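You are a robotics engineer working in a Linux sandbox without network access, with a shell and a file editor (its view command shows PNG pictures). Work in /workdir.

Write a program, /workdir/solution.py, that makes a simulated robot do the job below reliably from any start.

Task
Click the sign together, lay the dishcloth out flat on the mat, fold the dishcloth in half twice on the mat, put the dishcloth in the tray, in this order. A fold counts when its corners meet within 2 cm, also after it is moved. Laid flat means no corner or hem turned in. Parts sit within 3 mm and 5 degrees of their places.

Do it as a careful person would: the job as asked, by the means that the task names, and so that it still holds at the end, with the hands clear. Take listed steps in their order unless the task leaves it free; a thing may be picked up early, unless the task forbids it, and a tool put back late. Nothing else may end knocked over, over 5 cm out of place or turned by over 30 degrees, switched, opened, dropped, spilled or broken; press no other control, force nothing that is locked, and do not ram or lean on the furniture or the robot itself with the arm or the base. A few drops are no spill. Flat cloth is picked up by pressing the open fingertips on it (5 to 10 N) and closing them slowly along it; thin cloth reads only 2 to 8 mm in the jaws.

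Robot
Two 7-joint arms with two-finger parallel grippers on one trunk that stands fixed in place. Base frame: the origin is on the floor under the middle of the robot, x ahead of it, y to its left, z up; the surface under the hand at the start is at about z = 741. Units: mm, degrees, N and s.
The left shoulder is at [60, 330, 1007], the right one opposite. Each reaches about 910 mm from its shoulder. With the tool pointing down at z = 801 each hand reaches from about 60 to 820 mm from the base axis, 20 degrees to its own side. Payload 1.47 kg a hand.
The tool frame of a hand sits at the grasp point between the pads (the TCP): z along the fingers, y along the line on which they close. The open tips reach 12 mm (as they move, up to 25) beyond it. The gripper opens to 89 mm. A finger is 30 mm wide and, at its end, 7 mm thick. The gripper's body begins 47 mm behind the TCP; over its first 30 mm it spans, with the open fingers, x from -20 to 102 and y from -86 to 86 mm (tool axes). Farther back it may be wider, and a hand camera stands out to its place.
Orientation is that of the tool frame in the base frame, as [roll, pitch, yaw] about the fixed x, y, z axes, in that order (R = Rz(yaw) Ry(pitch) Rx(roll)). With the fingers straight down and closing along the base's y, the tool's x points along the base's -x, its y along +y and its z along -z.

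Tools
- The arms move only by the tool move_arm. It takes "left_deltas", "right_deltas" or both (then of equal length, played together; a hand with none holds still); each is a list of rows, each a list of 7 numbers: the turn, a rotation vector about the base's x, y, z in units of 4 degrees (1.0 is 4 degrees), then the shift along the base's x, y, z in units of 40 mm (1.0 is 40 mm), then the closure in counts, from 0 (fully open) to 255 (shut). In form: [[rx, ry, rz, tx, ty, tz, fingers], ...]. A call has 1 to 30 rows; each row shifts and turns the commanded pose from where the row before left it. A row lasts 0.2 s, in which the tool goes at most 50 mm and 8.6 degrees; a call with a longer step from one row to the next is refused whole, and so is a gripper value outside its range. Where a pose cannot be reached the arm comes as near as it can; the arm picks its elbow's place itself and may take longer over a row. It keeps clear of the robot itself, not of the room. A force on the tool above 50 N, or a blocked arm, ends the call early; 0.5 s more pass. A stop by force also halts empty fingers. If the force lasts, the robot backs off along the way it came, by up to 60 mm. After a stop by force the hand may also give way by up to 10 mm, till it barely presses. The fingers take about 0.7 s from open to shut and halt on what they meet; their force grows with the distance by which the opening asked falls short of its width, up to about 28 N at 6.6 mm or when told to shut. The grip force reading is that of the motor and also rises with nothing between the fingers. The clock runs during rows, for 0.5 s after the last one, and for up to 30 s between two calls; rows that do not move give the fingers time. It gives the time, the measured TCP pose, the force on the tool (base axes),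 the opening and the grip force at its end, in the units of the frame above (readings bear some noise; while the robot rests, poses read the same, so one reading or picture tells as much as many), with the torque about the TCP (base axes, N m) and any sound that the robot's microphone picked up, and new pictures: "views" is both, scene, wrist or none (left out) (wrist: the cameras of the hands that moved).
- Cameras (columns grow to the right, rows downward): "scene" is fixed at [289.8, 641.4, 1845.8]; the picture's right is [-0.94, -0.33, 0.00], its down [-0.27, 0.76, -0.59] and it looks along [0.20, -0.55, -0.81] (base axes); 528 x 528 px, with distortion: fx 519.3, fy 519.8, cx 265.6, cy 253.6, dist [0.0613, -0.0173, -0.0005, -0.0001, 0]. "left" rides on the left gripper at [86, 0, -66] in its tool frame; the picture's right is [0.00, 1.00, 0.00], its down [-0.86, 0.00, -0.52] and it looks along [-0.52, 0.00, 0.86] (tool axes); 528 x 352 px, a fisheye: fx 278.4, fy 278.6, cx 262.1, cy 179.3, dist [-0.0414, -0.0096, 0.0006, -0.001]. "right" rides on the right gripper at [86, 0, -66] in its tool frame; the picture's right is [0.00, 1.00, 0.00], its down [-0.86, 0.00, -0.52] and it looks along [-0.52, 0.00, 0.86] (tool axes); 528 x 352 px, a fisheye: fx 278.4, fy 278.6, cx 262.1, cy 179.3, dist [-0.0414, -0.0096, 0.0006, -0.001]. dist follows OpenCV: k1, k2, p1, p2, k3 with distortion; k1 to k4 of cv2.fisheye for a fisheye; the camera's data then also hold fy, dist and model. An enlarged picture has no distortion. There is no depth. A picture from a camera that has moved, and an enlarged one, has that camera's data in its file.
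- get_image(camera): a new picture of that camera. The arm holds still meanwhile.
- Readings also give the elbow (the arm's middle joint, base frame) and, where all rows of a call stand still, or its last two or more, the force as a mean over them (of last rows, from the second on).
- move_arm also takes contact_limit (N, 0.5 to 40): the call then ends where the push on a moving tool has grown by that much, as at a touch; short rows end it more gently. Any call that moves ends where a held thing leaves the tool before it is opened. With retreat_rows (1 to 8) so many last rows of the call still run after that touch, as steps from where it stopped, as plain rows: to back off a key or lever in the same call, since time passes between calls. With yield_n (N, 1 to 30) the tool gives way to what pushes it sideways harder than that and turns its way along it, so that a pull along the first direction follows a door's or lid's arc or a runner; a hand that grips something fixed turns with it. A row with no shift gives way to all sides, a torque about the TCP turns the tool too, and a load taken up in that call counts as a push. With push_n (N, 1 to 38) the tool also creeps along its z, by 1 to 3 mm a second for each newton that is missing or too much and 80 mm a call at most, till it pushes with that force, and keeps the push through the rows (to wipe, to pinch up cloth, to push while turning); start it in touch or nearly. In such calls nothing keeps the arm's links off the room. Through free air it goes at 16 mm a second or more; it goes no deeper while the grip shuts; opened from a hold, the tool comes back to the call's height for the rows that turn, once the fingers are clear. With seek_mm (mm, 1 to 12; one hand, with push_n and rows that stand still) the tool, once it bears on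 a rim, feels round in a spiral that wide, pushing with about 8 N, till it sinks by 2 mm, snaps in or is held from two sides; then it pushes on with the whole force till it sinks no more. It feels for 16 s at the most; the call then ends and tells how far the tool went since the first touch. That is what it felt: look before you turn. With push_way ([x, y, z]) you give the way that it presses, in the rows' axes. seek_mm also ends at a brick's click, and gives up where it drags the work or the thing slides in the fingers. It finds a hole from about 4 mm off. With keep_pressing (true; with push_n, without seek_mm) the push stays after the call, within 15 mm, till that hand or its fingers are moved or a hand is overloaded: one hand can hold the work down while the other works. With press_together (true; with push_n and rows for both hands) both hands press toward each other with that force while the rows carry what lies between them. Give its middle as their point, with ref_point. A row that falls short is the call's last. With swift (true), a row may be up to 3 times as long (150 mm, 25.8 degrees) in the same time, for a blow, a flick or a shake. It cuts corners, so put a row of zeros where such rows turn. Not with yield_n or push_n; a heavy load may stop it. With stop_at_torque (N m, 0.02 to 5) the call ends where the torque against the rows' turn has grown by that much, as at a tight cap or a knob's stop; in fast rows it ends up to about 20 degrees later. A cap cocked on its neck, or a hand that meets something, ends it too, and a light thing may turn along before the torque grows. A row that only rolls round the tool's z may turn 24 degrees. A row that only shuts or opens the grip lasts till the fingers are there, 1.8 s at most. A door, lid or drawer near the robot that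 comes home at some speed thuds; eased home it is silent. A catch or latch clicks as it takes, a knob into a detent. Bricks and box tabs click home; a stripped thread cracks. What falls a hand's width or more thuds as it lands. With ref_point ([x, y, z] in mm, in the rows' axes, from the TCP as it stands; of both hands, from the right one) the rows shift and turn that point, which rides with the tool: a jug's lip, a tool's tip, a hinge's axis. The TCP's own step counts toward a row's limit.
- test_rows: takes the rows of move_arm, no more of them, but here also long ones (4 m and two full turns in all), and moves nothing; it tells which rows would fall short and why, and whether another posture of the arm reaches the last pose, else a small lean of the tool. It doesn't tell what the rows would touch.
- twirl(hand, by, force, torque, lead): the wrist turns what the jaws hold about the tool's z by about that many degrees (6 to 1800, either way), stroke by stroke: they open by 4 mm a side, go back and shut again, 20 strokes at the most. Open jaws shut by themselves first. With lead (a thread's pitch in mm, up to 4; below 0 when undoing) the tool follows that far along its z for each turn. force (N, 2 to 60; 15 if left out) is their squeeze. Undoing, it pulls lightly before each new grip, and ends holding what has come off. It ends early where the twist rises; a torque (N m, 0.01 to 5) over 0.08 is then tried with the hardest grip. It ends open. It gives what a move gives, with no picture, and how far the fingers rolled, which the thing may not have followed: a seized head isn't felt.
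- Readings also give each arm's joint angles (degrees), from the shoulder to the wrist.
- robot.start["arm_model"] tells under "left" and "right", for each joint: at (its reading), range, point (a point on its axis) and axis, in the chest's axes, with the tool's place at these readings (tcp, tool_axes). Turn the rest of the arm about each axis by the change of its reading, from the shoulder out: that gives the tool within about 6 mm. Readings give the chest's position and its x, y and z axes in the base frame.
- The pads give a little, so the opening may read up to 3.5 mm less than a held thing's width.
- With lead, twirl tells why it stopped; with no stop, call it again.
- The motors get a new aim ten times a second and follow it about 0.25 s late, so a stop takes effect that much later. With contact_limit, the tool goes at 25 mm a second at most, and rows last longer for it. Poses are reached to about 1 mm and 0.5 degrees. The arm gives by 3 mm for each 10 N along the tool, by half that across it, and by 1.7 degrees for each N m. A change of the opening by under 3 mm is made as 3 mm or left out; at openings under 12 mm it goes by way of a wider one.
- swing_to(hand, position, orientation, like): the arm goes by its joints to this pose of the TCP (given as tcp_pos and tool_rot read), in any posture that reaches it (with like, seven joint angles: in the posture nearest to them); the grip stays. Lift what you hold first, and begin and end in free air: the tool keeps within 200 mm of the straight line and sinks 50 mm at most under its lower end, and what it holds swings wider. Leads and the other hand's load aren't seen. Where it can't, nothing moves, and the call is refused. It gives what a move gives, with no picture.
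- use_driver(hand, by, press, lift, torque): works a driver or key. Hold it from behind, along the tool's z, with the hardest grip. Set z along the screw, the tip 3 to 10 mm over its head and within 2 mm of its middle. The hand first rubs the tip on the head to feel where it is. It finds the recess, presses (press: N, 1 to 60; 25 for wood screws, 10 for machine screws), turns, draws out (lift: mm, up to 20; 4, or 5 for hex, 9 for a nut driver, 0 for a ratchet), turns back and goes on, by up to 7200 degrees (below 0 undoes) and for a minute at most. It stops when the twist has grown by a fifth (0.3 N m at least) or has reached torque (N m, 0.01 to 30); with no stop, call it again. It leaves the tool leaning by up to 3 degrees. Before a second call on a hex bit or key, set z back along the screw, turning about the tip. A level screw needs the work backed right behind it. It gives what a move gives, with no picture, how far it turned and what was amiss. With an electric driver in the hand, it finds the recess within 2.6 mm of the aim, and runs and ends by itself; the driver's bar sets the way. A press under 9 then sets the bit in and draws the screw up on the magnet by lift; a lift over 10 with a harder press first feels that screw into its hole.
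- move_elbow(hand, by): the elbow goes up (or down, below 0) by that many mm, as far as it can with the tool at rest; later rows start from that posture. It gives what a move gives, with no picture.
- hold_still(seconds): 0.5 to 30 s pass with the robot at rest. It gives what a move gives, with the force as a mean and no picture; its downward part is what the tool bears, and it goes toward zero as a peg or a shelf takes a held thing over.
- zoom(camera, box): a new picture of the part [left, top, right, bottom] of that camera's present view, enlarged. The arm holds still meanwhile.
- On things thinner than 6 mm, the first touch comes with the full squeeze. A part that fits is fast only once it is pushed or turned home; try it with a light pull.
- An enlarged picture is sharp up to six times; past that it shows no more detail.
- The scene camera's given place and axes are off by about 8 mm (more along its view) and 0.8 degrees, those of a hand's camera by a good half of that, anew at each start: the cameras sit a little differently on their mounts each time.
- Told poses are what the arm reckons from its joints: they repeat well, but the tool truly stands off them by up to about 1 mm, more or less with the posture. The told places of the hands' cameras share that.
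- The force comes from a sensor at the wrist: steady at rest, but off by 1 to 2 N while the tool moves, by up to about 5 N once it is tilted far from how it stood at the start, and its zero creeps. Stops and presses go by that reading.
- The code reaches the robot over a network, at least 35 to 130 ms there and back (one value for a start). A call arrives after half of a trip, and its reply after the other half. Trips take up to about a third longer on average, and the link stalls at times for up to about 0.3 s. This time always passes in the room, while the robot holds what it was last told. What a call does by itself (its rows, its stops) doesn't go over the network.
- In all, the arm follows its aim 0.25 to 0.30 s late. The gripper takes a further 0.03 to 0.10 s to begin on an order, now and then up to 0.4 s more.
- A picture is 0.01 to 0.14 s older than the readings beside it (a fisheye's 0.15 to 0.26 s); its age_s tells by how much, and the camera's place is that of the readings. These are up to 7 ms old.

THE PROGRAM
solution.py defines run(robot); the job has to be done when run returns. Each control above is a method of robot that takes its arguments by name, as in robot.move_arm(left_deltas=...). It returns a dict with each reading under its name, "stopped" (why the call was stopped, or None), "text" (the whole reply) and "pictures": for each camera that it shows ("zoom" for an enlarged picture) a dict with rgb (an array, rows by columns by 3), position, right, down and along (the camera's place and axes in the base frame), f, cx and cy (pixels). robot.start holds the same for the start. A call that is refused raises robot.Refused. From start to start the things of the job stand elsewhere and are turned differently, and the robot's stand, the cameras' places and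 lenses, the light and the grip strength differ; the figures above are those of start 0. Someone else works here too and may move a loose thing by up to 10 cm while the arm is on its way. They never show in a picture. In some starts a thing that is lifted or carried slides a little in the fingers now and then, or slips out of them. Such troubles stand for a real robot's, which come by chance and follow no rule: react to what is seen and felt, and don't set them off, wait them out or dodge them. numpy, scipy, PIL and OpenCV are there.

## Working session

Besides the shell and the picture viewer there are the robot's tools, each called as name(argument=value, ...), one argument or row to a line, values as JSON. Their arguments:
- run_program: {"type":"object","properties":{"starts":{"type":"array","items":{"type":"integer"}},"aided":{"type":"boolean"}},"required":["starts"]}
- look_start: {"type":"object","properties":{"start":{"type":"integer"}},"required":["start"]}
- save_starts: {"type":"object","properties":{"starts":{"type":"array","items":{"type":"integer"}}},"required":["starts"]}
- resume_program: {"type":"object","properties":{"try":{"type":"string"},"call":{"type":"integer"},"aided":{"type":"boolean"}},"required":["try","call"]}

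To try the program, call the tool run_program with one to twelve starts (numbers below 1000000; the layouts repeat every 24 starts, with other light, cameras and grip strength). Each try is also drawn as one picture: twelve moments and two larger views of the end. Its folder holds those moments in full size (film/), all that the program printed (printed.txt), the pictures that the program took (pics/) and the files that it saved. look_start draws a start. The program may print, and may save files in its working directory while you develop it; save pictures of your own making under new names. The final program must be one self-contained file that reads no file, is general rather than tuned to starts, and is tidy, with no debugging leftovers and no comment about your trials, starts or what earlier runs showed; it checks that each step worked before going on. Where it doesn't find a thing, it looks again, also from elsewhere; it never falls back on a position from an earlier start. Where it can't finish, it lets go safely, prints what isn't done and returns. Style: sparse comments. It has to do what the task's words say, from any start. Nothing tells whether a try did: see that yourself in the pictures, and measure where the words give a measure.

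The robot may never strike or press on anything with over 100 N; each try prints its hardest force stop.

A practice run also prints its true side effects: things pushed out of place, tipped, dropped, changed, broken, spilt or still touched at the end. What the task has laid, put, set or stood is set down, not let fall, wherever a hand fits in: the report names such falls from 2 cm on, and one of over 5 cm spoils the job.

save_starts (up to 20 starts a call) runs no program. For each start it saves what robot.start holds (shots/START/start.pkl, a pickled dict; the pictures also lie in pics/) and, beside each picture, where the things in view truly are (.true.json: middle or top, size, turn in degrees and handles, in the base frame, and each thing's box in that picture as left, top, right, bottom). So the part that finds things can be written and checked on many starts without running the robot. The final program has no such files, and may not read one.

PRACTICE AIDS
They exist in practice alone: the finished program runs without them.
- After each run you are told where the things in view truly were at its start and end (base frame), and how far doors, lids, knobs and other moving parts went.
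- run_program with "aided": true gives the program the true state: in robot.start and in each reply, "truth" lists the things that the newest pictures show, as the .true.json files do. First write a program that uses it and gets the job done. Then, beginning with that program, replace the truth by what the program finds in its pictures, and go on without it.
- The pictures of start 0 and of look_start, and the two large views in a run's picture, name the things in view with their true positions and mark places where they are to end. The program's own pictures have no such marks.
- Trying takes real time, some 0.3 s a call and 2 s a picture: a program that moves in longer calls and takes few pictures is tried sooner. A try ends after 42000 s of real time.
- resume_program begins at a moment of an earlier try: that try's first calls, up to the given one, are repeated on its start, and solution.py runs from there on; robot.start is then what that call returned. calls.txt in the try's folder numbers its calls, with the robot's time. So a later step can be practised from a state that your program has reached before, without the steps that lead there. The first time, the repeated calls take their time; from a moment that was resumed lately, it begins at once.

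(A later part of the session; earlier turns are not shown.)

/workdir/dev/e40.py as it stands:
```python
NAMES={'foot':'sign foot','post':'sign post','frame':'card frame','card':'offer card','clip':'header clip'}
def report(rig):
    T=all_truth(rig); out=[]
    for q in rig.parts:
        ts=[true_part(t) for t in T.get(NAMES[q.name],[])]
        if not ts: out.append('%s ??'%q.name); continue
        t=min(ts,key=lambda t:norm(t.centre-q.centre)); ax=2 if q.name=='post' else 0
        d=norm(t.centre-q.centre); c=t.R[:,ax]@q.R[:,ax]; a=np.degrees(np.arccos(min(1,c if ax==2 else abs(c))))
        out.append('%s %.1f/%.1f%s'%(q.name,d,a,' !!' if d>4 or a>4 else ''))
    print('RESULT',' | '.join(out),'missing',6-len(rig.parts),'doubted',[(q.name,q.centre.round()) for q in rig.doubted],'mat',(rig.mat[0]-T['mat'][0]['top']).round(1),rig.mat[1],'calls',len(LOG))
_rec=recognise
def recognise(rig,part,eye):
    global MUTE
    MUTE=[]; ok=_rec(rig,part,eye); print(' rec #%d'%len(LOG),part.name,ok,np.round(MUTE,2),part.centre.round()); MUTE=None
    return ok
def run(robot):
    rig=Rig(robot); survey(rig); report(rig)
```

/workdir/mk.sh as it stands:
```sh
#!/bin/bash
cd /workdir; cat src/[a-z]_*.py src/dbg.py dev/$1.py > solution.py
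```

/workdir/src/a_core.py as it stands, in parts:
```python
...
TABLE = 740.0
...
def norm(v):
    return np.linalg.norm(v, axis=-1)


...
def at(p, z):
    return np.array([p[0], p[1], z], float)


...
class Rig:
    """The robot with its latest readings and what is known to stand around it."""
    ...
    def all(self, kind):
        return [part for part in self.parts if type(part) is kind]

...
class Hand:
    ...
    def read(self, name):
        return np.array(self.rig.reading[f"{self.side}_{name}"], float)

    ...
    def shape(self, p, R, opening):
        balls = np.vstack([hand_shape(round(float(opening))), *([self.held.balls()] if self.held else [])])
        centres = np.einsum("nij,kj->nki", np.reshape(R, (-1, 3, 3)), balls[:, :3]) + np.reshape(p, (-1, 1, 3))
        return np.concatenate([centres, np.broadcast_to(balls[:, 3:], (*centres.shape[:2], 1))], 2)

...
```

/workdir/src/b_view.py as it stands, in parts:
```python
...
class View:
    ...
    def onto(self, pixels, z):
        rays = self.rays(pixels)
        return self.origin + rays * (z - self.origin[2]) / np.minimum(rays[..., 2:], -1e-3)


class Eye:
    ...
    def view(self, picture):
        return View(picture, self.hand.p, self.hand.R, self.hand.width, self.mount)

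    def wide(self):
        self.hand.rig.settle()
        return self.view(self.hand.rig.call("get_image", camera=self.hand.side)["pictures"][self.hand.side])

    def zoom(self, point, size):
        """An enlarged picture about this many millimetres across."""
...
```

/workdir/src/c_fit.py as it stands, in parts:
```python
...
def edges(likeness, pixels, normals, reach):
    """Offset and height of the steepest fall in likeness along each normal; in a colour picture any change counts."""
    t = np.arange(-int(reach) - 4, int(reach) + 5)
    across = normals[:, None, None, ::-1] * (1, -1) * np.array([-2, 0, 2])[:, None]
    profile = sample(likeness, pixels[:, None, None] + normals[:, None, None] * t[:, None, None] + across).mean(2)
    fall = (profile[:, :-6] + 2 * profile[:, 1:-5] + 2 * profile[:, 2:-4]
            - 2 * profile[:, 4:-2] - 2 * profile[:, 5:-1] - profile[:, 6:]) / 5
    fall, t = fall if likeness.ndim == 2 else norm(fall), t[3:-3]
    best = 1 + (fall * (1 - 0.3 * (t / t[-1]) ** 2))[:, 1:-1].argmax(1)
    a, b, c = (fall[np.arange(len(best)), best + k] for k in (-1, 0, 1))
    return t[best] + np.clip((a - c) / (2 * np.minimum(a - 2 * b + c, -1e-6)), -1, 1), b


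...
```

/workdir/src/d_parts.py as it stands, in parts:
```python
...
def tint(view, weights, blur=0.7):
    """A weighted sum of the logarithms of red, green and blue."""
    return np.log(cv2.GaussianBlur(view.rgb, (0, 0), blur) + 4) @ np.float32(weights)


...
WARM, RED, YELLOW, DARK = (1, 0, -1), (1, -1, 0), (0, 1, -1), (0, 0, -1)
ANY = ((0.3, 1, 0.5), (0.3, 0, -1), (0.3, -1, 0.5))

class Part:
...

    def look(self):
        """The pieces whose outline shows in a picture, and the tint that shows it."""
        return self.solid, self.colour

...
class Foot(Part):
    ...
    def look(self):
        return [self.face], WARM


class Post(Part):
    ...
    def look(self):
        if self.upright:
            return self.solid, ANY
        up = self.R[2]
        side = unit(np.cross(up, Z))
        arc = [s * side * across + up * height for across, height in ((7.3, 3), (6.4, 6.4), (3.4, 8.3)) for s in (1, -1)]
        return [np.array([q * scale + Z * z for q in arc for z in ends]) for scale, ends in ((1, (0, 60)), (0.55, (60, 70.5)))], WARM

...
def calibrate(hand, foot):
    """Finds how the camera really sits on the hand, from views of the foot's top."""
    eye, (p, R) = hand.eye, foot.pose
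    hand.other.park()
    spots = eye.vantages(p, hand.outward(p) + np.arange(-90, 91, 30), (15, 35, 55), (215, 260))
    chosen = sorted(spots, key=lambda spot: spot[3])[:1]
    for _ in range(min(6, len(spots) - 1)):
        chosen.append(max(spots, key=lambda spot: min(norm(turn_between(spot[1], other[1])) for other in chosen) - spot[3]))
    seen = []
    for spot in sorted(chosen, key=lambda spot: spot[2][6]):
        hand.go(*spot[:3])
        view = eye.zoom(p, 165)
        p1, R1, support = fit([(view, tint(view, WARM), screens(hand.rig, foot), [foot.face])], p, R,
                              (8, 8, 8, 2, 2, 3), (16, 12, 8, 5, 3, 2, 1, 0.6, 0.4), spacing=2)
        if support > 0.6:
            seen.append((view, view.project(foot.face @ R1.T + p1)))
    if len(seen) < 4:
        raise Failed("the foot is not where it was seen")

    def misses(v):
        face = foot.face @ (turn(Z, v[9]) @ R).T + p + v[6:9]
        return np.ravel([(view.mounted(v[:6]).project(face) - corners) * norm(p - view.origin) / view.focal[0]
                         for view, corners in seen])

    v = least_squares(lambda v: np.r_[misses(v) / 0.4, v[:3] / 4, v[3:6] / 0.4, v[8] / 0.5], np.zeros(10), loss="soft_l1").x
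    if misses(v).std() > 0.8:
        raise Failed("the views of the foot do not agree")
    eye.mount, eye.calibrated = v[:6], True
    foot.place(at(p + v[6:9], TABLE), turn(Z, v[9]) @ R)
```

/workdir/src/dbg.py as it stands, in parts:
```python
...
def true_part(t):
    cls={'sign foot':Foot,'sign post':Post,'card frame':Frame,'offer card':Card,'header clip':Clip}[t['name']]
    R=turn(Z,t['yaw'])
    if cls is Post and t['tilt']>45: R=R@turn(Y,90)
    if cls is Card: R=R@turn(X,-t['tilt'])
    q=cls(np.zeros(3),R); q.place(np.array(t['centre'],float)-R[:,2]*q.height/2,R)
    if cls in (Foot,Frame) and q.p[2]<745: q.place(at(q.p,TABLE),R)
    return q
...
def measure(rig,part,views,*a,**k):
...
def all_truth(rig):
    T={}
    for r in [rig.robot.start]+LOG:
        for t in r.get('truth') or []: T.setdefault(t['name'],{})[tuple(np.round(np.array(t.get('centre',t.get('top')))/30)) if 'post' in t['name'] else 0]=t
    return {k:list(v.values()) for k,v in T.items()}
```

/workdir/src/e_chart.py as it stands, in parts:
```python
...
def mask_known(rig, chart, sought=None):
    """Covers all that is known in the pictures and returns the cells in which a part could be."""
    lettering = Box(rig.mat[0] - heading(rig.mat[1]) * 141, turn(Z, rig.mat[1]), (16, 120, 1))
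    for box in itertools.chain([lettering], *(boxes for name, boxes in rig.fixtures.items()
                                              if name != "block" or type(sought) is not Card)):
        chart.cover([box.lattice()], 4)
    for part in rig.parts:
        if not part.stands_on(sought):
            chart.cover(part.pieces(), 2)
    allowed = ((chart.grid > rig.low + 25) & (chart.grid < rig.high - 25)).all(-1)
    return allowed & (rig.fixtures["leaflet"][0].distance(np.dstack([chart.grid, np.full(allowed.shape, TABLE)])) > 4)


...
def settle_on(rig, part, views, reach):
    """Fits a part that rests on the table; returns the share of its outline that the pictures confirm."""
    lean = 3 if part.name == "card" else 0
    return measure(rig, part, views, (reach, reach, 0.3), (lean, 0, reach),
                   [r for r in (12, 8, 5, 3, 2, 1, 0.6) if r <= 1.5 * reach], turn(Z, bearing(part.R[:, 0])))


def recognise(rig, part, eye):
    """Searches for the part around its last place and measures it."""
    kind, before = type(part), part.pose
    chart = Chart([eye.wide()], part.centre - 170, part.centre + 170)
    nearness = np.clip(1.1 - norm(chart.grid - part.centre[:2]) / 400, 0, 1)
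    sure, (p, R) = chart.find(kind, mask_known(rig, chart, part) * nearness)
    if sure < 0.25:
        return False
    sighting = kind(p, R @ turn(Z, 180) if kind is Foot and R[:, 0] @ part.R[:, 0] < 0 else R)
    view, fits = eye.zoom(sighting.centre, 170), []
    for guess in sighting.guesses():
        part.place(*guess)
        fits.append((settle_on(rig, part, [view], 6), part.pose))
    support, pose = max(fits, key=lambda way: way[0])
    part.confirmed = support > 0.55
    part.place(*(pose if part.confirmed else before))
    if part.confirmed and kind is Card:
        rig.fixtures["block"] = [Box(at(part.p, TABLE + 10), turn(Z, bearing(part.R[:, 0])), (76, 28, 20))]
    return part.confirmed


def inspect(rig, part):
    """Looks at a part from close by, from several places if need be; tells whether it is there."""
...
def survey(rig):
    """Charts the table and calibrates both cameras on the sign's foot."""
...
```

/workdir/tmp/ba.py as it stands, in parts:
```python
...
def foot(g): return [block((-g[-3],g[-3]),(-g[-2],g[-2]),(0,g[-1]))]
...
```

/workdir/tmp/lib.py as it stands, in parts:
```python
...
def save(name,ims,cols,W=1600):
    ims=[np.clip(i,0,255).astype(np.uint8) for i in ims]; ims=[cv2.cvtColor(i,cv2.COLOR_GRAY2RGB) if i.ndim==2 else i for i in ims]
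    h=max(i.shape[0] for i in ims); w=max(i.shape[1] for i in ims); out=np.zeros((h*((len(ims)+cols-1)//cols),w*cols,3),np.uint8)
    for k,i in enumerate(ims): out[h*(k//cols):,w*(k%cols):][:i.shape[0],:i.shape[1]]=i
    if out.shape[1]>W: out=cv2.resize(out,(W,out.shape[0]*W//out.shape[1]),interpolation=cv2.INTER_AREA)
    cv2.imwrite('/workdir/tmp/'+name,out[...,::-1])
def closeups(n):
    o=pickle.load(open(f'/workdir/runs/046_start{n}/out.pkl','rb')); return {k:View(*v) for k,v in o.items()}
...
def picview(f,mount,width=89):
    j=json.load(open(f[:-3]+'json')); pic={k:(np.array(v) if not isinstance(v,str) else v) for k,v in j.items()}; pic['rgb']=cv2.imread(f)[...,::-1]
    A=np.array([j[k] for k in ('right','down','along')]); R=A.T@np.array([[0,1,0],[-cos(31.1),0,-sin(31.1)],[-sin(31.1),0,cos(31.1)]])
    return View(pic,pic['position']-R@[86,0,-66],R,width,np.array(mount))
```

run_program(
  starts=[25,26,37,38],
  aided=true,
)

```text
start 25: the program crashed; ended at 322 s after 208 calls; force stops 0; side effects: none; picture: runs/059_start25/film.png
truly, at the start (base frame, mm): card frame middle [697.0, -111.0, 769.0], turned 155.0 degrees; offer card middle [720.0, 269.0, 778.0], turned -76.0 degrees; header clip middle [720.0, 394.0, 755.0], turned -136.0 degrees; sign post middle [685.0, 221.0, 750.0], turned -93.0 degrees; sign post middle [765.0, 160.0, 749.0], turned -97.0 degrees; dishcloth middle [477.0, 346.0, 741.0], its own corners [[274.0, 496.0, 736.0], [271.0, 214.0, 738.0], [672.0, 204.0, 741.0], [676.0, 479.0, 741.0]], 100% lying open; mat top [490.0, 0.0, 741.0], turned -90.0 degrees; show tray top [533.0, -393.0, 744.0], turned -91.0 degrees; tray middle [533.0, -393.0, 771.0], turned -91.0 degrees; card block middle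 [718.0, 269.0, 750.0], turned -76.0 degrees
truly, at the end (base frame, mm): card frame middle [697.0, -111.0, 769.0], turned 155.0 degrees; offer card middle [720.0, 269.0, 778.0], turned -76.0 degrees; header clip middle [720.0, 394.0, 755.0], turned -136.0 degrees; sign post middle [685.0, 221.0, 750.0], turned -93.0 degrees; sign post middle [765.0, 160.0, 749.0], turned -97.0 degrees; dishcloth middle [477.0, 346.0, 741.0], its own corners [[274.0, 496.0, 736.0], [271.0, 214.0, 738.0], [672.0, 204.0, 741.0], [676.0, 479.0, 741.0]], 100% lying open; mat top [490.0, 0.0, 741.0], turned -90.0 degrees; show tray top [533.0, -393.0, 744.0], turned -91.0 degrees; card block middle [718.0, 269.0, 750.0], turned -76.0 degrees; sign foot middle [715.0, 100.0, 752.0], turned -90.0 degrees; leaflet middle [898.0, 121.0, 873.0], turned -92.0 degrees; tray middle [533.0, -393.0, 771.0], turned -91.0 degrees
 rec #26 foot False [0.5 0.5 0.5] [716. 102. 752.]
 rec #30 foot False [0.5 0.5 0.5] [716. 102. 752.]
 rec #34 foot False [0.5 0.5 0.5] [716. 102. 752.]
 rec #38 foot False [0.5 0.5 0.5] [714.  72. 752.]
 rec #42 foot False [0.5 0.5 0.5] [714.  72. 752.]
 rec #46 foot False [0.5 0.5 0.5] [714.  72. 752.]
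 rec #50 foot False [0.5 0.5 0.5] [714. 132. 752.]
 rec #54 foot False [0.5 0.5 0.5] [714. 132. 752.]
 rec #58 foot False [0.5 0.5 0.5] [714. 132. 752.]
 rec #62 foot False [0.5 0.5 0.5] [742. 120. 752.]
 rec #66 foot False [0.5 0.5 0.5] [742. 120. 752.]
 rec #70 foot False [0.5 0.5 0.5] [742. 120. 752.]
 rec #96 foot False [0.5 0.5 0.5] [716. 102. 752.]
 rec #100 foot False [0.5 0.5 0.5] [716. 102. 752.]
 rec #104 foot False [0.5 0.5 0.5] [716. 102. 752.]
 rec #108 foot False [0.5 0.5 0.5] [718.  72. 752.]
 rec #112 foot False [0.5 0.5 0.5] [718.  72. 752.]
 rec #116 foot False [0.5 0.5 0.5] [718.  72. 752.]
 rec #120 foot False [0.5 0.5 0.5] [718. 132. 752.]
 rec #124 foot False [0.5 0.5 0.5] [718. 132. 752.]
 rec #128 foot False [0.5 0.5 0.5] [718. 132. 752.]
 rec #132 foot False [0.5 0.5 0.5] [690. 120. 752.]
 rec #136 foot False [0.5 0.5 0.5] [690. 120. 752.]
 rec #140 foot False [0.5 0.5 0.5] [690. 120. 752.]
 rec #164 foot False [0.5 0.5 0.5] [716. 102. 752.]
 rec #168 foot False [0.5 0.5 0.5] [716. 102. 752.]
 rec #172 foot False [0.5 0.5 0.5] [716. 102. 752.]
 rec #176 foot False [0.5 0.5 0.5] [718.  72. 752.]
 rec #180 foot False [0.5 0.5 0.5] [718.  72. 752.]
 rec #184 foot False [0.5 0.5 0.5] [718.  72. 752.]
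 rec #188 foot False [0.5 0.5 0.5] [718. 132. 752.]
 rec #192 foot False [0.5 0.5 0.5] [718. 132. 752.]
 rec #196 foot False [0.5 0.5 0.5] [718. 132. 752.]
 rec #200 foot False [0.5 0.5 0.5] [690. 120. 752.]
 rec #204 foot False [0.5 0.5 0.5] [690. 120. 752.]
 rec #208 foot False [0.5 0.5 0.5] [690. 120. 752.]
Traceback (most recent call last):
  File "solution.py", line 1400, in run
    rig=Rig(robot); survey(rig); report(rig)
                    ~~~~~~^^^^^
  File "solution.py", line 1086, in survey
    raise Failed("the things on the table were not found")
<run_path>.Failed: the things on the table were not found

start 26: the program ran to its end; ended at 254 s after 169 calls; force stops 0; side effects: none; picture: runs/059_start26/film.png
truly, at the start (base frame, mm): card frame middle [746.0, -218.0, 768.0], turned 42.0 degrees; offer card middle [724.0, 163.0, 778.0], turned -62.0 degrees; header clip middle [749.0, 254.0, 755.0], turned -138.0 degrees; sign post middle [667.0, -189.0, 749.0], turned -68.0 degrees; dishcloth middle [449.0, 237.0, 739.0], its own corners [[273.0, 397.0, 711.0], [276.0, 119.0, 690.0], [634.0, 90.0, 742.0], [655.0, 361.0, 741.0]], 95% lying open; mat top [490.0, -100.0, 741.0], turned -90.0 degrees; show tray top [610.0, -449.0, 744.0], turned -94.0 degrees; card block middle [723.0, 162.0, 750.0], turned -62.0 degrees; tray middle [610.0, -449.0, 771.0], turned -94.0 degrees; sign foot middle [715.0, 0.0, 752.0], turned -90.0 degrees
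truly, at the end (base frame, mm): card frame middle [746.0, -218.0, 768.0], turned 42.0 degrees; offer card middle [724.0, 163.0, 778.0], turned -62.0 degrees; header clip middle [749.0, 254.0, 755.0], turned -138.0 degrees; sign post middle [621.0, 190.0, 749.0], turned 124.0 degrees; sign post middle [667.0, -189.0, 749.0], turned -68.0 degrees; dishcloth middle [449.0, 237.0, 739.0], its own corners [[273.0, 397.0, 711.0], [276.0, 119.0, 690.0], [634.0, 90.0, 742.0], [655.0, 361.0, 741.0]], 95% lying open; mat top [490.0, -100.0, 741.0], turned -90.0 degrees; show tray top [610.0, -449.0, 744.0], turned -94.0 degrees; stock carton middle [920.0, 860.0, 795.0], turned -89.0 degrees; tray middle [610.0, -449.0, 771.0], turned -94.0 degrees
 rec #29 foot True [0.89 0.88 0.89] [715.   2. 752.]
 rec #88 card True [0.85 0.38 0.85] [723. 162. 778.]
 rec #92 clip True [0.85 0.87 0.81] [750. 254. 755.]
 rec #97 frame True [0.61 0.61 0.61] [ 747. -218.  768.]
 rec #101 post False [0.45 0.46 0.53 0.29] [ 664. -180.  749.]
 rec #105 post False [0.48 0.48 0.53 0.32] [ 664. -180.  749.]
 rec #109 post False [0.28 0.4  0.45 0.27] [ 664. -180.  749.]
 rec #113 post False [] [982. 492. 776.]
 rec #117 post False [0.01] [982. 492. 776.]
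 rec #122 post False [0.01] [982. 492. 776.]
 rec #127 post False [0.45 0.44 0.51 0.31] [ 676. -208.  749.]
 rec #131 post True [0.3  0.47 0.57 0.29] [ 667. -190.  749.]
 rec #137 post False [0.01] [ 978. -414.  776.]
 rec #141 post False [0.] [ 978. -414.  776.]
 rec #145 post False [0.08] [ 978. -414.  776.]
 rec #149 post False [] [ 350. -290.  776.]
 rec #152 post False [] [ 350. -290.  776.]
 rec #156 post False [0.12] [ 350. -290.  776.]
 rec #160 post False [] [952. 546. 776.]
 rec #164 post False [0.01] [952. 546. 776.]
 rec #169 post False [0.] [952. 546. 776.]
RESULT foot 0.5/0.0 | card 1.3/0.5 | clip 0.8/0.3 | frame 0.9/0.1 | post 0.7/0.2 missing 1 doubted [('post', array([ 664., -180.,  749.])), ('post', array([982., 492., 776.])), ('post', array([ 978., -414.,  776.])), ('post', array([ 350., -290.,  776.])), ('post', array([952., 546., 776.]))] mat [0. 2. 0.] 0.0 calls 169

start 37: the program ran to its end; ended at 177 s after 113 calls; force stops 0; side effects: none; picture: runs/059_start37/film.png
truly, at the start (base frame, mm): card frame middle [709.0, -202.0, 768.0], turned -128.0 degrees; offer card middle [615.0, 224.0, 778.0], turned -64.0 degrees; header clip middle [546.0, 405.0, 755.0], turned 57.0 degrees; sign post middle [599.0, -66.0, 775.0], turned -109.0 degrees; sign post middle [591.0, -142.0, 749.0], turned -141.0 degrees; dishcloth middle [373.0, 349.0, 742.0], its own corners [[221.0, 549.0, 741.0], [165.0, 282.0, 697.0], [521.0, 160.0, 742.0], [585.0, 426.0, 751.0]], 100% lying open; mat top [390.0, -50.0, 741.0], turned -90.0 degrees; show tray top [501.0, -437.0, 744.0], turned -84.0 degrees; sign foot middle [615.0, 50.0, 752.0], turned -90.0 degrees; card block middle [613.0, 223.0, 750.0], turned -64.0 degrees;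 tray middle [501.0, -437.0, 771.0], turned -84.0 degrees; leaflet middle [774.0, 87.0, 873.0], turned -91.0 degrees
truly, at the end (base frame, mm): card frame middle [709.0, -202.0, 768.0], turned -128.0 degrees; offer card middle [615.0, 224.0, 778.0], turned -64.0 degrees; header clip middle [546.0, 405.0, 755.0], turned 57.0 degrees; sign post middle [599.0, -66.0, 775.0], turned -109.0 degrees; sign post middle [591.0, -142.0, 749.0], turned -141.0 degrees; dishcloth middle [373.0, 349.0, 742.0], its own corners [[221.0, 549.0, 741.0], [165.0, 282.0, 697.0], [521.0, 160.0, 742.0], [585.0, 426.0, 751.0]], 100% lying open; mat top [390.0, -50.0, 741.0], turned -90.0 degrees; show tray top [501.0, -437.0, 744.0], turned -84.0 degrees; sign foot middle [615.0, 50.0, 752.0], turned -90.0 degrees; leaflet middle [774.0, 87.0, 873.0], turned -91.0 degrees; card block middle [613.0, 223.0, 750.0], turned -64.0 degrees; tray middle [501.0, -437.0, 771.0], turned -84.0 degrees
 rec #28 foot True [0.93 0.93 0.93] [613.  54. 753.]
 rec #100 card True [0.81 0.76 0.81] [614. 223. 778.]
 rec #105 frame True [0.71 0.57 0.57] [ 709. -202.  768.]
 rec #109 post True [0.7  0.7  0.91 0.91] [ 591. -142.  749.]
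 rec #113 post True [1.] [598. -66. 776.]
RESULT foot 0.8/0.3 | card 1.6/0.6 | frame 0.5/0.3 | post 0.4/0.5 | post 1.0/0.0 missing 1 doubted [] mat [0. 2. 0.] 0.0 calls 113

start 38: the program ran to its end; ended at 288 s after 199 calls; force stops 0; side effects: none; picture: runs/059_start38/film.png
truly, at the start (base frame, mm): card frame middle [751.0, -263.0, 768.0], turned -141.0 degrees; offer card middle [763.0, 161.0, 778.0], turned -71.0 degrees; header clip middle [779.0, 326.0, 755.0], turned -79.0 degrees; sign post middle [690.0, 205.0, 749.0], turned -34.0 degrees; sign post middle [721.0, -60.0, 749.0], turned 54.0 degrees; dishcloth middle [510.0, 308.0, 739.0], its own corners [[378.0, 523.0, 741.0], [322.0, 264.0, 675.0], [637.0, 106.0, 742.0], [742.0, 358.0, 741.0]], 100% lying open; mat top [540.0, -50.0, 741.0], turned -90.0 degrees; show tray top [629.0, -493.0, 744.0], turned -84.0 degrees
truly, at the end (base frame, mm): card frame middle [751.0, -263.0, 768.0], turned -141.0 degrees; offer card middle [763.0, 161.0, 778.0], turned -71.0 degrees; header clip middle [779.0, 326.0, 755.0], turned -79.0 degrees; sign post middle [690.0, 205.0, 749.0], turned -34.0 degrees; sign post middle [721.0, -60.0, 749.0], turned 54.0 degrees; dishcloth middle [510.0, 308.0, 739.0], its own corners [[378.0, 523.0, 741.0], [322.0, 264.0, 675.0], [637.0, 106.0, 742.0], [742.0, 358.0, 741.0]], 100% lying open; mat top [540.0, -50.0, 741.0], turned -90.0 degrees; show tray top [629.0, -493.0, 744.0], turned -84.0 degrees; tray middle [629.0, -493.0, 771.0], turned -84.0 degrees
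 rec #29 foot True [0.89 0.89 0.89] [766.  47. 752.]
 rec #98 card True [0.8  0.8  0.68] [761. 161. 778.]
 rec #102 clip True [0.68 0.68 0.68] [779. 326. 755.]
 rec #107 frame True [0.89 0.89 0.89] [ 752. -264.  768.]
 rec #111 post False [0.27 0.4  0.31 0.32] [724. -56. 749.]
 rec #115 post False [0.27 0.39 0.32 0.32] [724. -56. 749.]
 rec #119 post False [0.31 0.52 0.42 0.33] [724. -56. 749.]
 rec #122 post False [] [ 386. -486.  776.]
 rec #125 post False [] [ 386. -486.  776.]
 rec #128 post False [] [ 386. -486.  776.]
 rec #132 post False [0.37] [ 392. -294.  776.]
 rec #136 post False [0.14] [ 392. -294.  776.]
 rec #140 post False [0.19] [ 392. -294.  776.]
 rec #144 post False [0.35] [ 392. -268.  776.]
 rec #148 post False [0.14] [ 392. -268.  776.]
 rec #152 post False [0.35] [ 392. -268.  776.]
 rec #156 post False [0.37] [392. -44. 776.]
 rec #159 post False [] [392. -44. 776.]
 rec #163 post False [0.27] [392. -44. 776.]
 rec #167 post False [0.55] [ 882. -506.  776.]
 rec #171 post False [0.2] [ 882. -506.  776.]
 rec #175 post False [0.29] [ 882. -506.  776.]
 rec #179 post False [0.13] [ 392. -368.  776.]
 rec #183 post False [0.15] [ 392. -368.  776.]
 rec #187 post False [0.16] [ 392. -368.  776.]
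 rec #191 post False [0.09] [ 394. -338.  776.]
 rec #195 post False [0.12] [ 394. -338.  776.]
 rec #199 post False [0.13] [ 394. -338.  776.]
RESULT foot 1.2/0.2 | card 1.7/0.5 | clip 0.6/0.5 | frame 1.5/0.4 missing 2 doubted [('post', array([724., -56., 749.])), ('post', array([ 386., -486.,  776.])), ('post', array([ 392., -294.,  776.])), ('post', array([ 392., -268.,  776.])), ('post', array([392., -44., 776.])), ('post', array([ 882., -506.,  776.])), ('post', array([ 392., -368.,  776.])), ('post', array([ 394., -338.,  776.]))] mat [0. 2. 0.] 0.0 calls 199
```

```bash
cd /workdir && ls runs/059_start25/pics | head -20; rm -f tmp/a.png; python3 - <<'EOF'
exec(open('/workdir/tmp/lib.py').read())
g=lambda f:255*(cv2.imread(f)[...,::-1]/255)**.7
fs=['runs/059_start25/m000.jpg','runs/059_start25/m003.jpg']+['runs/059_start26/m%03d.jpg'%k for k in (14,18,22)]+['runs/059_start38/m%03d.jpg'%k for k in (13,17,21)]
save('a.png',[cv2.imread(f)[...,::-1] for f in fs],4,1800)
EOF
```

```text
000_left.json
000_left.png
000_right.json
000_right.png
000_scene.json
000_scene.png
005_left.json
005_left.png
008_left.json
008_left.png
012_left.json
012_left.png
018_right.json
018_right.png
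022_right.json
022_right.png
025_right.json
025_right.png
030_left.json
030_left.png
```

View /workdir/tmp/a.png

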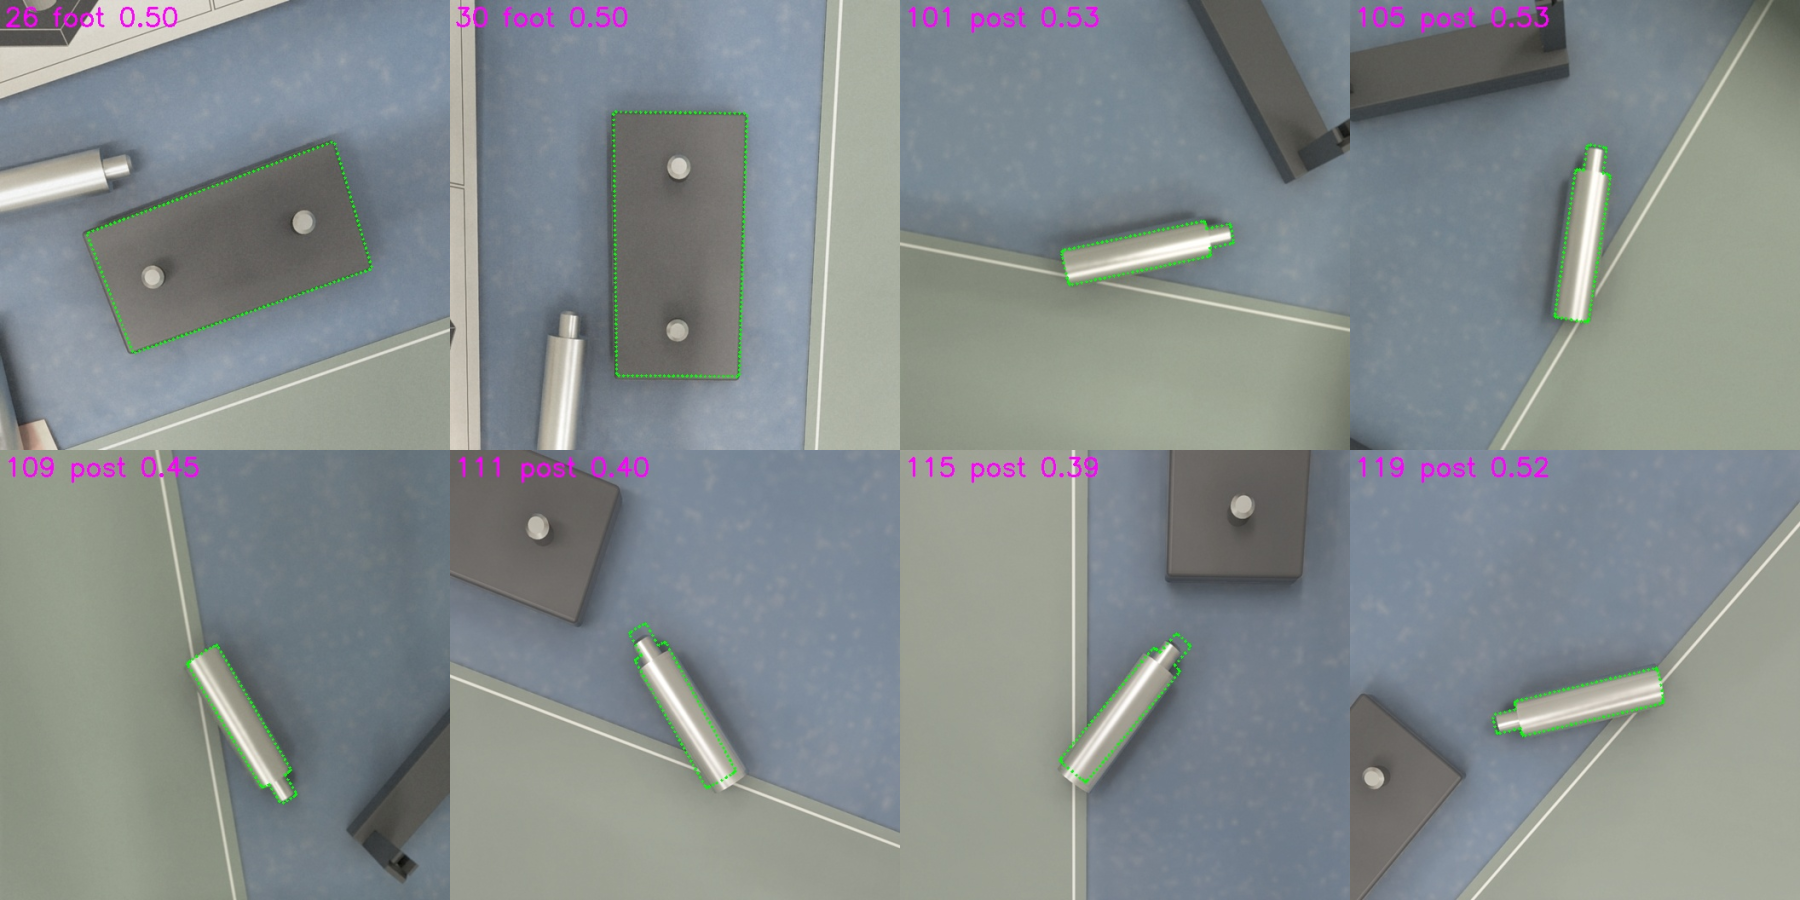

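```bash
cd /workdir; python3 - <<'EOF'
exec(open('/workdir/tmp/lib.py').read())
print(cv2.remap(np.zeros((10,10,6),np.float32),np.zeros((3,3,2),np.float32),None,cv2.INTER_LINEAR).shape, cv2.__version__)
o=closeups(24) if glob.glob('runs/046_start24') else None
print(glob.glob('runs/046*'))
EOF
cat runs/059_start38/calls.txt | sed -n 108,122p | cut -c1-200; ls runs/059_start38/pics | tail -5
```

```text
(3, 3, 6) 4.12.0
['runs/046_start58', 'runs/046_start65', 'runs/046_start61', 'runs/046_start55', 'runs/046_start53', 'runs/046_start68', 'runs/046_start48', 'runs/046_start51']
108 165.0 s swing_to
109 166.4 s hold_still
110 166.4 s get_image
111 166.6 s zoom
112 170.0 s swing_to
113 171.3 s hold_still
114 171.4 s get_image
115 171.6 s zoom
116 175.8 s swing_to
117 177.2 s hold_still
118 177.2 s get_image
119 177.4 s zoom
120 180.3 s swing_to
121 181.6 s hold_still
122 181.7 s get_image
225_zoom.png
228_right.json
228_right.png
229_zoom.json
229_zoom.png
```

```bash
cd /workdir && rm -f tmp/a.png; python3 - <<'EOF'
exec(open('/workdir/tmp/lib.py').read())
ims=[]
def zs(run,call):
    import json
    L=[l.split() for l in open(f'runs/{run}/calls.txt')]
    n=sum(1 for l in L[:call] if l[-1]=='zoom')
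    return sorted(glob.glob(f'runs/{run}/pics/*_zoom.png'))[n]
for run,c in (('059_start26',101),('059_start26',109),('059_start38',111),('059_start38',115)):
    v=picview(zs(run,c),np.zeros(6)); ims.append(v.rgb)
    for w,k in ((WARM,500),((1,-2,1),700),((.33,.33,.33),150)):
        t=tint(v,w,1.2); ims.append((t-np.median(t))*k+100)
h=ims[0].shape[0]; print(ims[0].shape)
save('a.png',[i[h//5:-h//5,h//5:-h//5] for i in ims],4,1500)
EOF
```

```text
(528, 528, 3)
```

View /workdir/tmp/a.png

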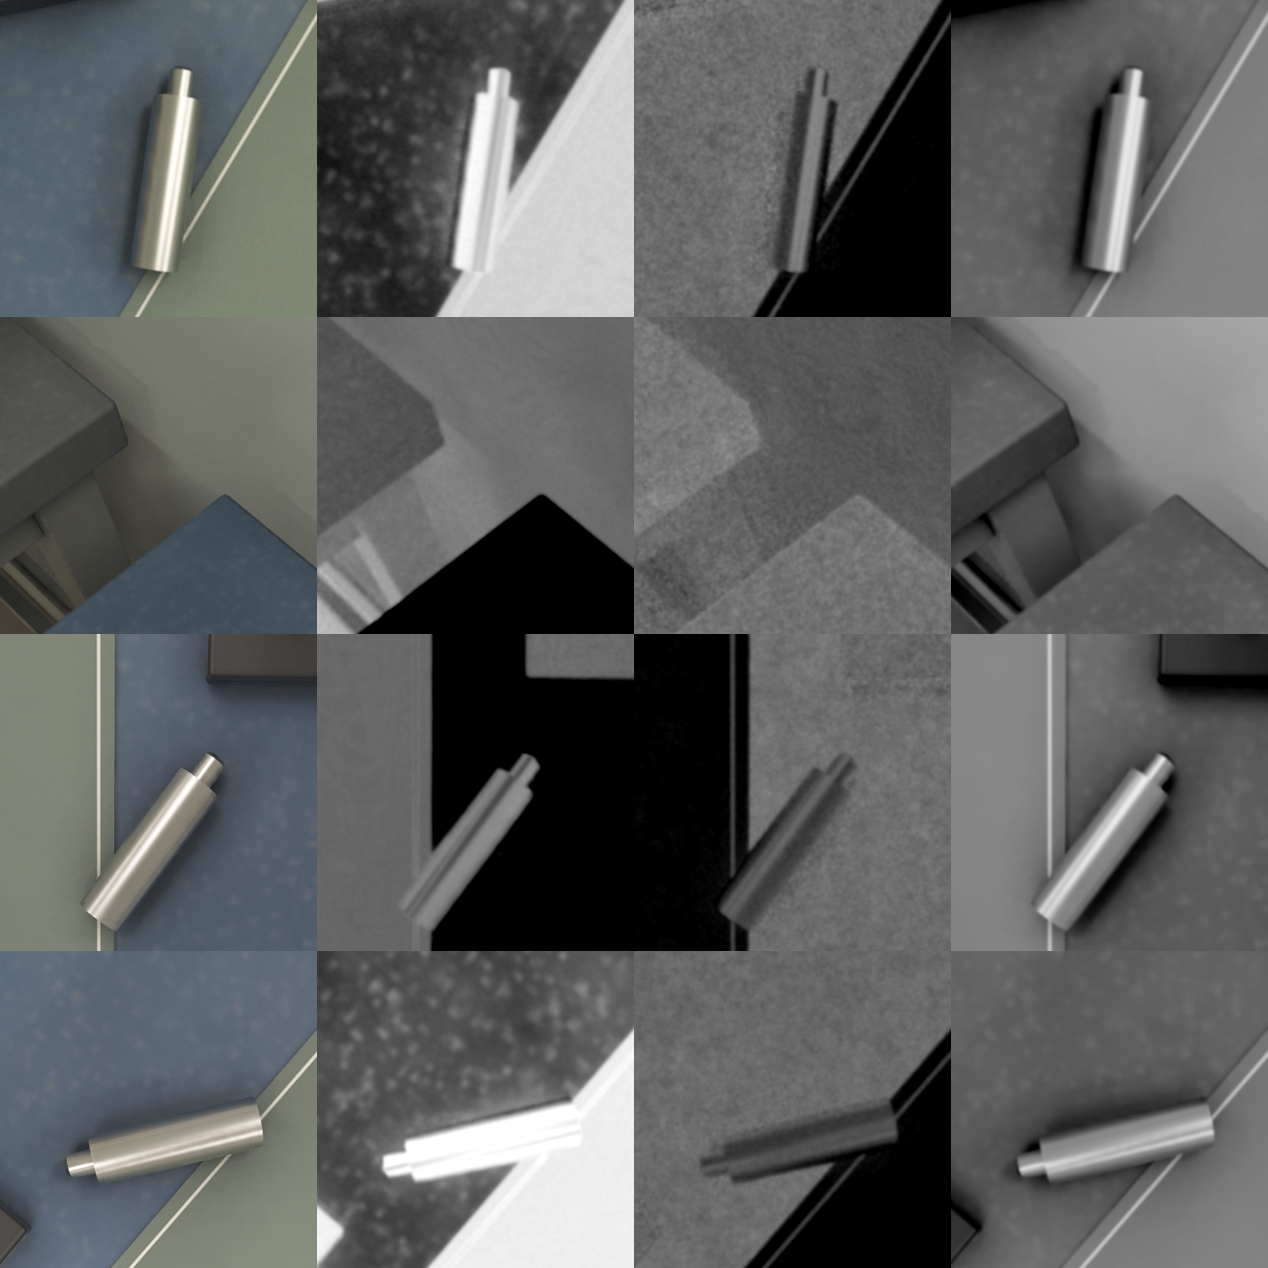

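```bash
cd /workdir && cat > tmp/ed.py <<'EOF'
def sub(f,a,b,n=1):
    f='/workdir/src/'+[x for x in __import__('os').listdir('/workdir/src') if x.startswith(f)][0] if '/' not in f else f
    s=open(f).read(); assert a in s,(f,a); open(f,'w').write(s.replace(a,b,n))
EOF
python3 - <<'EOF'
exec(open('/workdir/tmp/ed.py').read())
sub('e_','''    for box in itertools.chain([lettering]''','''    for view, free in zip(chart.views, chart.free):
        ground = view.onto(np.indices(view.size).T, TABLE)[..., :2]
        free &= ((ground > rig.low + 10) & (ground < rig.high - 10)).all(-1)
    for box in itertools.chain([lettering]''')
sub('e_','''    lean = 3 if part.name == "card" else 0
    return measure(rig, part, views, (reach, reach, 0.3),''','''    lean, rise = 3 if part.name == "card" else 0, 0.3 if views[0].mount.any() else 5
    return measure(rig, part, views, (reach, reach, rise),''')
sub('d_','''    eye, (p, R) = hand.eye, foot.pose
''','''    eye, p, R = hand.eye, at(foot.p, TABLE), foot.R
''')
sub('c_','''in a colour picture any change counts."""''','''with several kinds of likeness any counts."""''')
sub('c_','else norm(fall), t[3:-3]','else norm(np.maximum(fall, 0)), t[3:-3]')
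sub('d_','ANY = ((0.3, 1, 0.5), (0.3, 0, -1), (0.3, -1, 0.5))','ANY = np.kron(((0.3, 1, 0.5), (0.3, 0, -1), (0.3, -1, 0.5)), (1, -1))')
sub('d_','''    def look(self):
        if self.upright:''','''    def look(self):
        if self.upright:''')
sub('d_','((7.3, 3), (6.4, 6.4), (3.4, 8.3))','((8.2, 2), (6.4, 6.4), (3.4, 8.3))')
sub('e_','part.confirmed = support > 0.55','part.confirmed = support > 0.45')
EOF
cat > dev/e41.py <<'EOF'
exec(open('/workdir/dev/e40.py').read())
DATA=[]
def pack(v): return ({**v.picture,'rgb':cv2.imencode('.png',v.picture['rgb'])[1]},v.p,v.R,v.width,v.mount)
def state(rig): return dict(mat=rig.mat,low=rig.low,high=rig.high,fixtures={k:[(b.centre,b.R,b.half*2) for b in v] for k,v in rig.fixtures.items()},parts=[(q.name,q.pose) for q in rig.parts])
_lo=look_over; SV={}
def look_over(*a): v=_lo(*a); SV.update(v); return v
def run(robot):
    global recognise
    rig=Rig(robot); survey(rig); report(rig); T=all_truth(rig); st=state(rig)
    def recognise(rig,part,eye):
        DATA.append((part.name,part.pose,pack(eye.wide()),pack(eye.zoom(part.centre,170)))); return part.name!='post'
    for n in ('sign post','card frame','header clip'):
        for t in T.get(n,[]): inspect(rig,true_part(t))
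    pickle.dump(dict(data=DATA,state=st,truth=all_truth(rig),survey=[pack(v) for v in SV]),open('data.pkl','wb'))
EOF
./mk.sh e41; sed -i 's/^ *MUTE=\[\]; ok=_rec(rig,part,eye); print/    MUTE=[]; ok=_rec(rig,part,eye); (ok and max(MUTE)>.65) or print/' dev/e40.py
```

```text
(no output)
```

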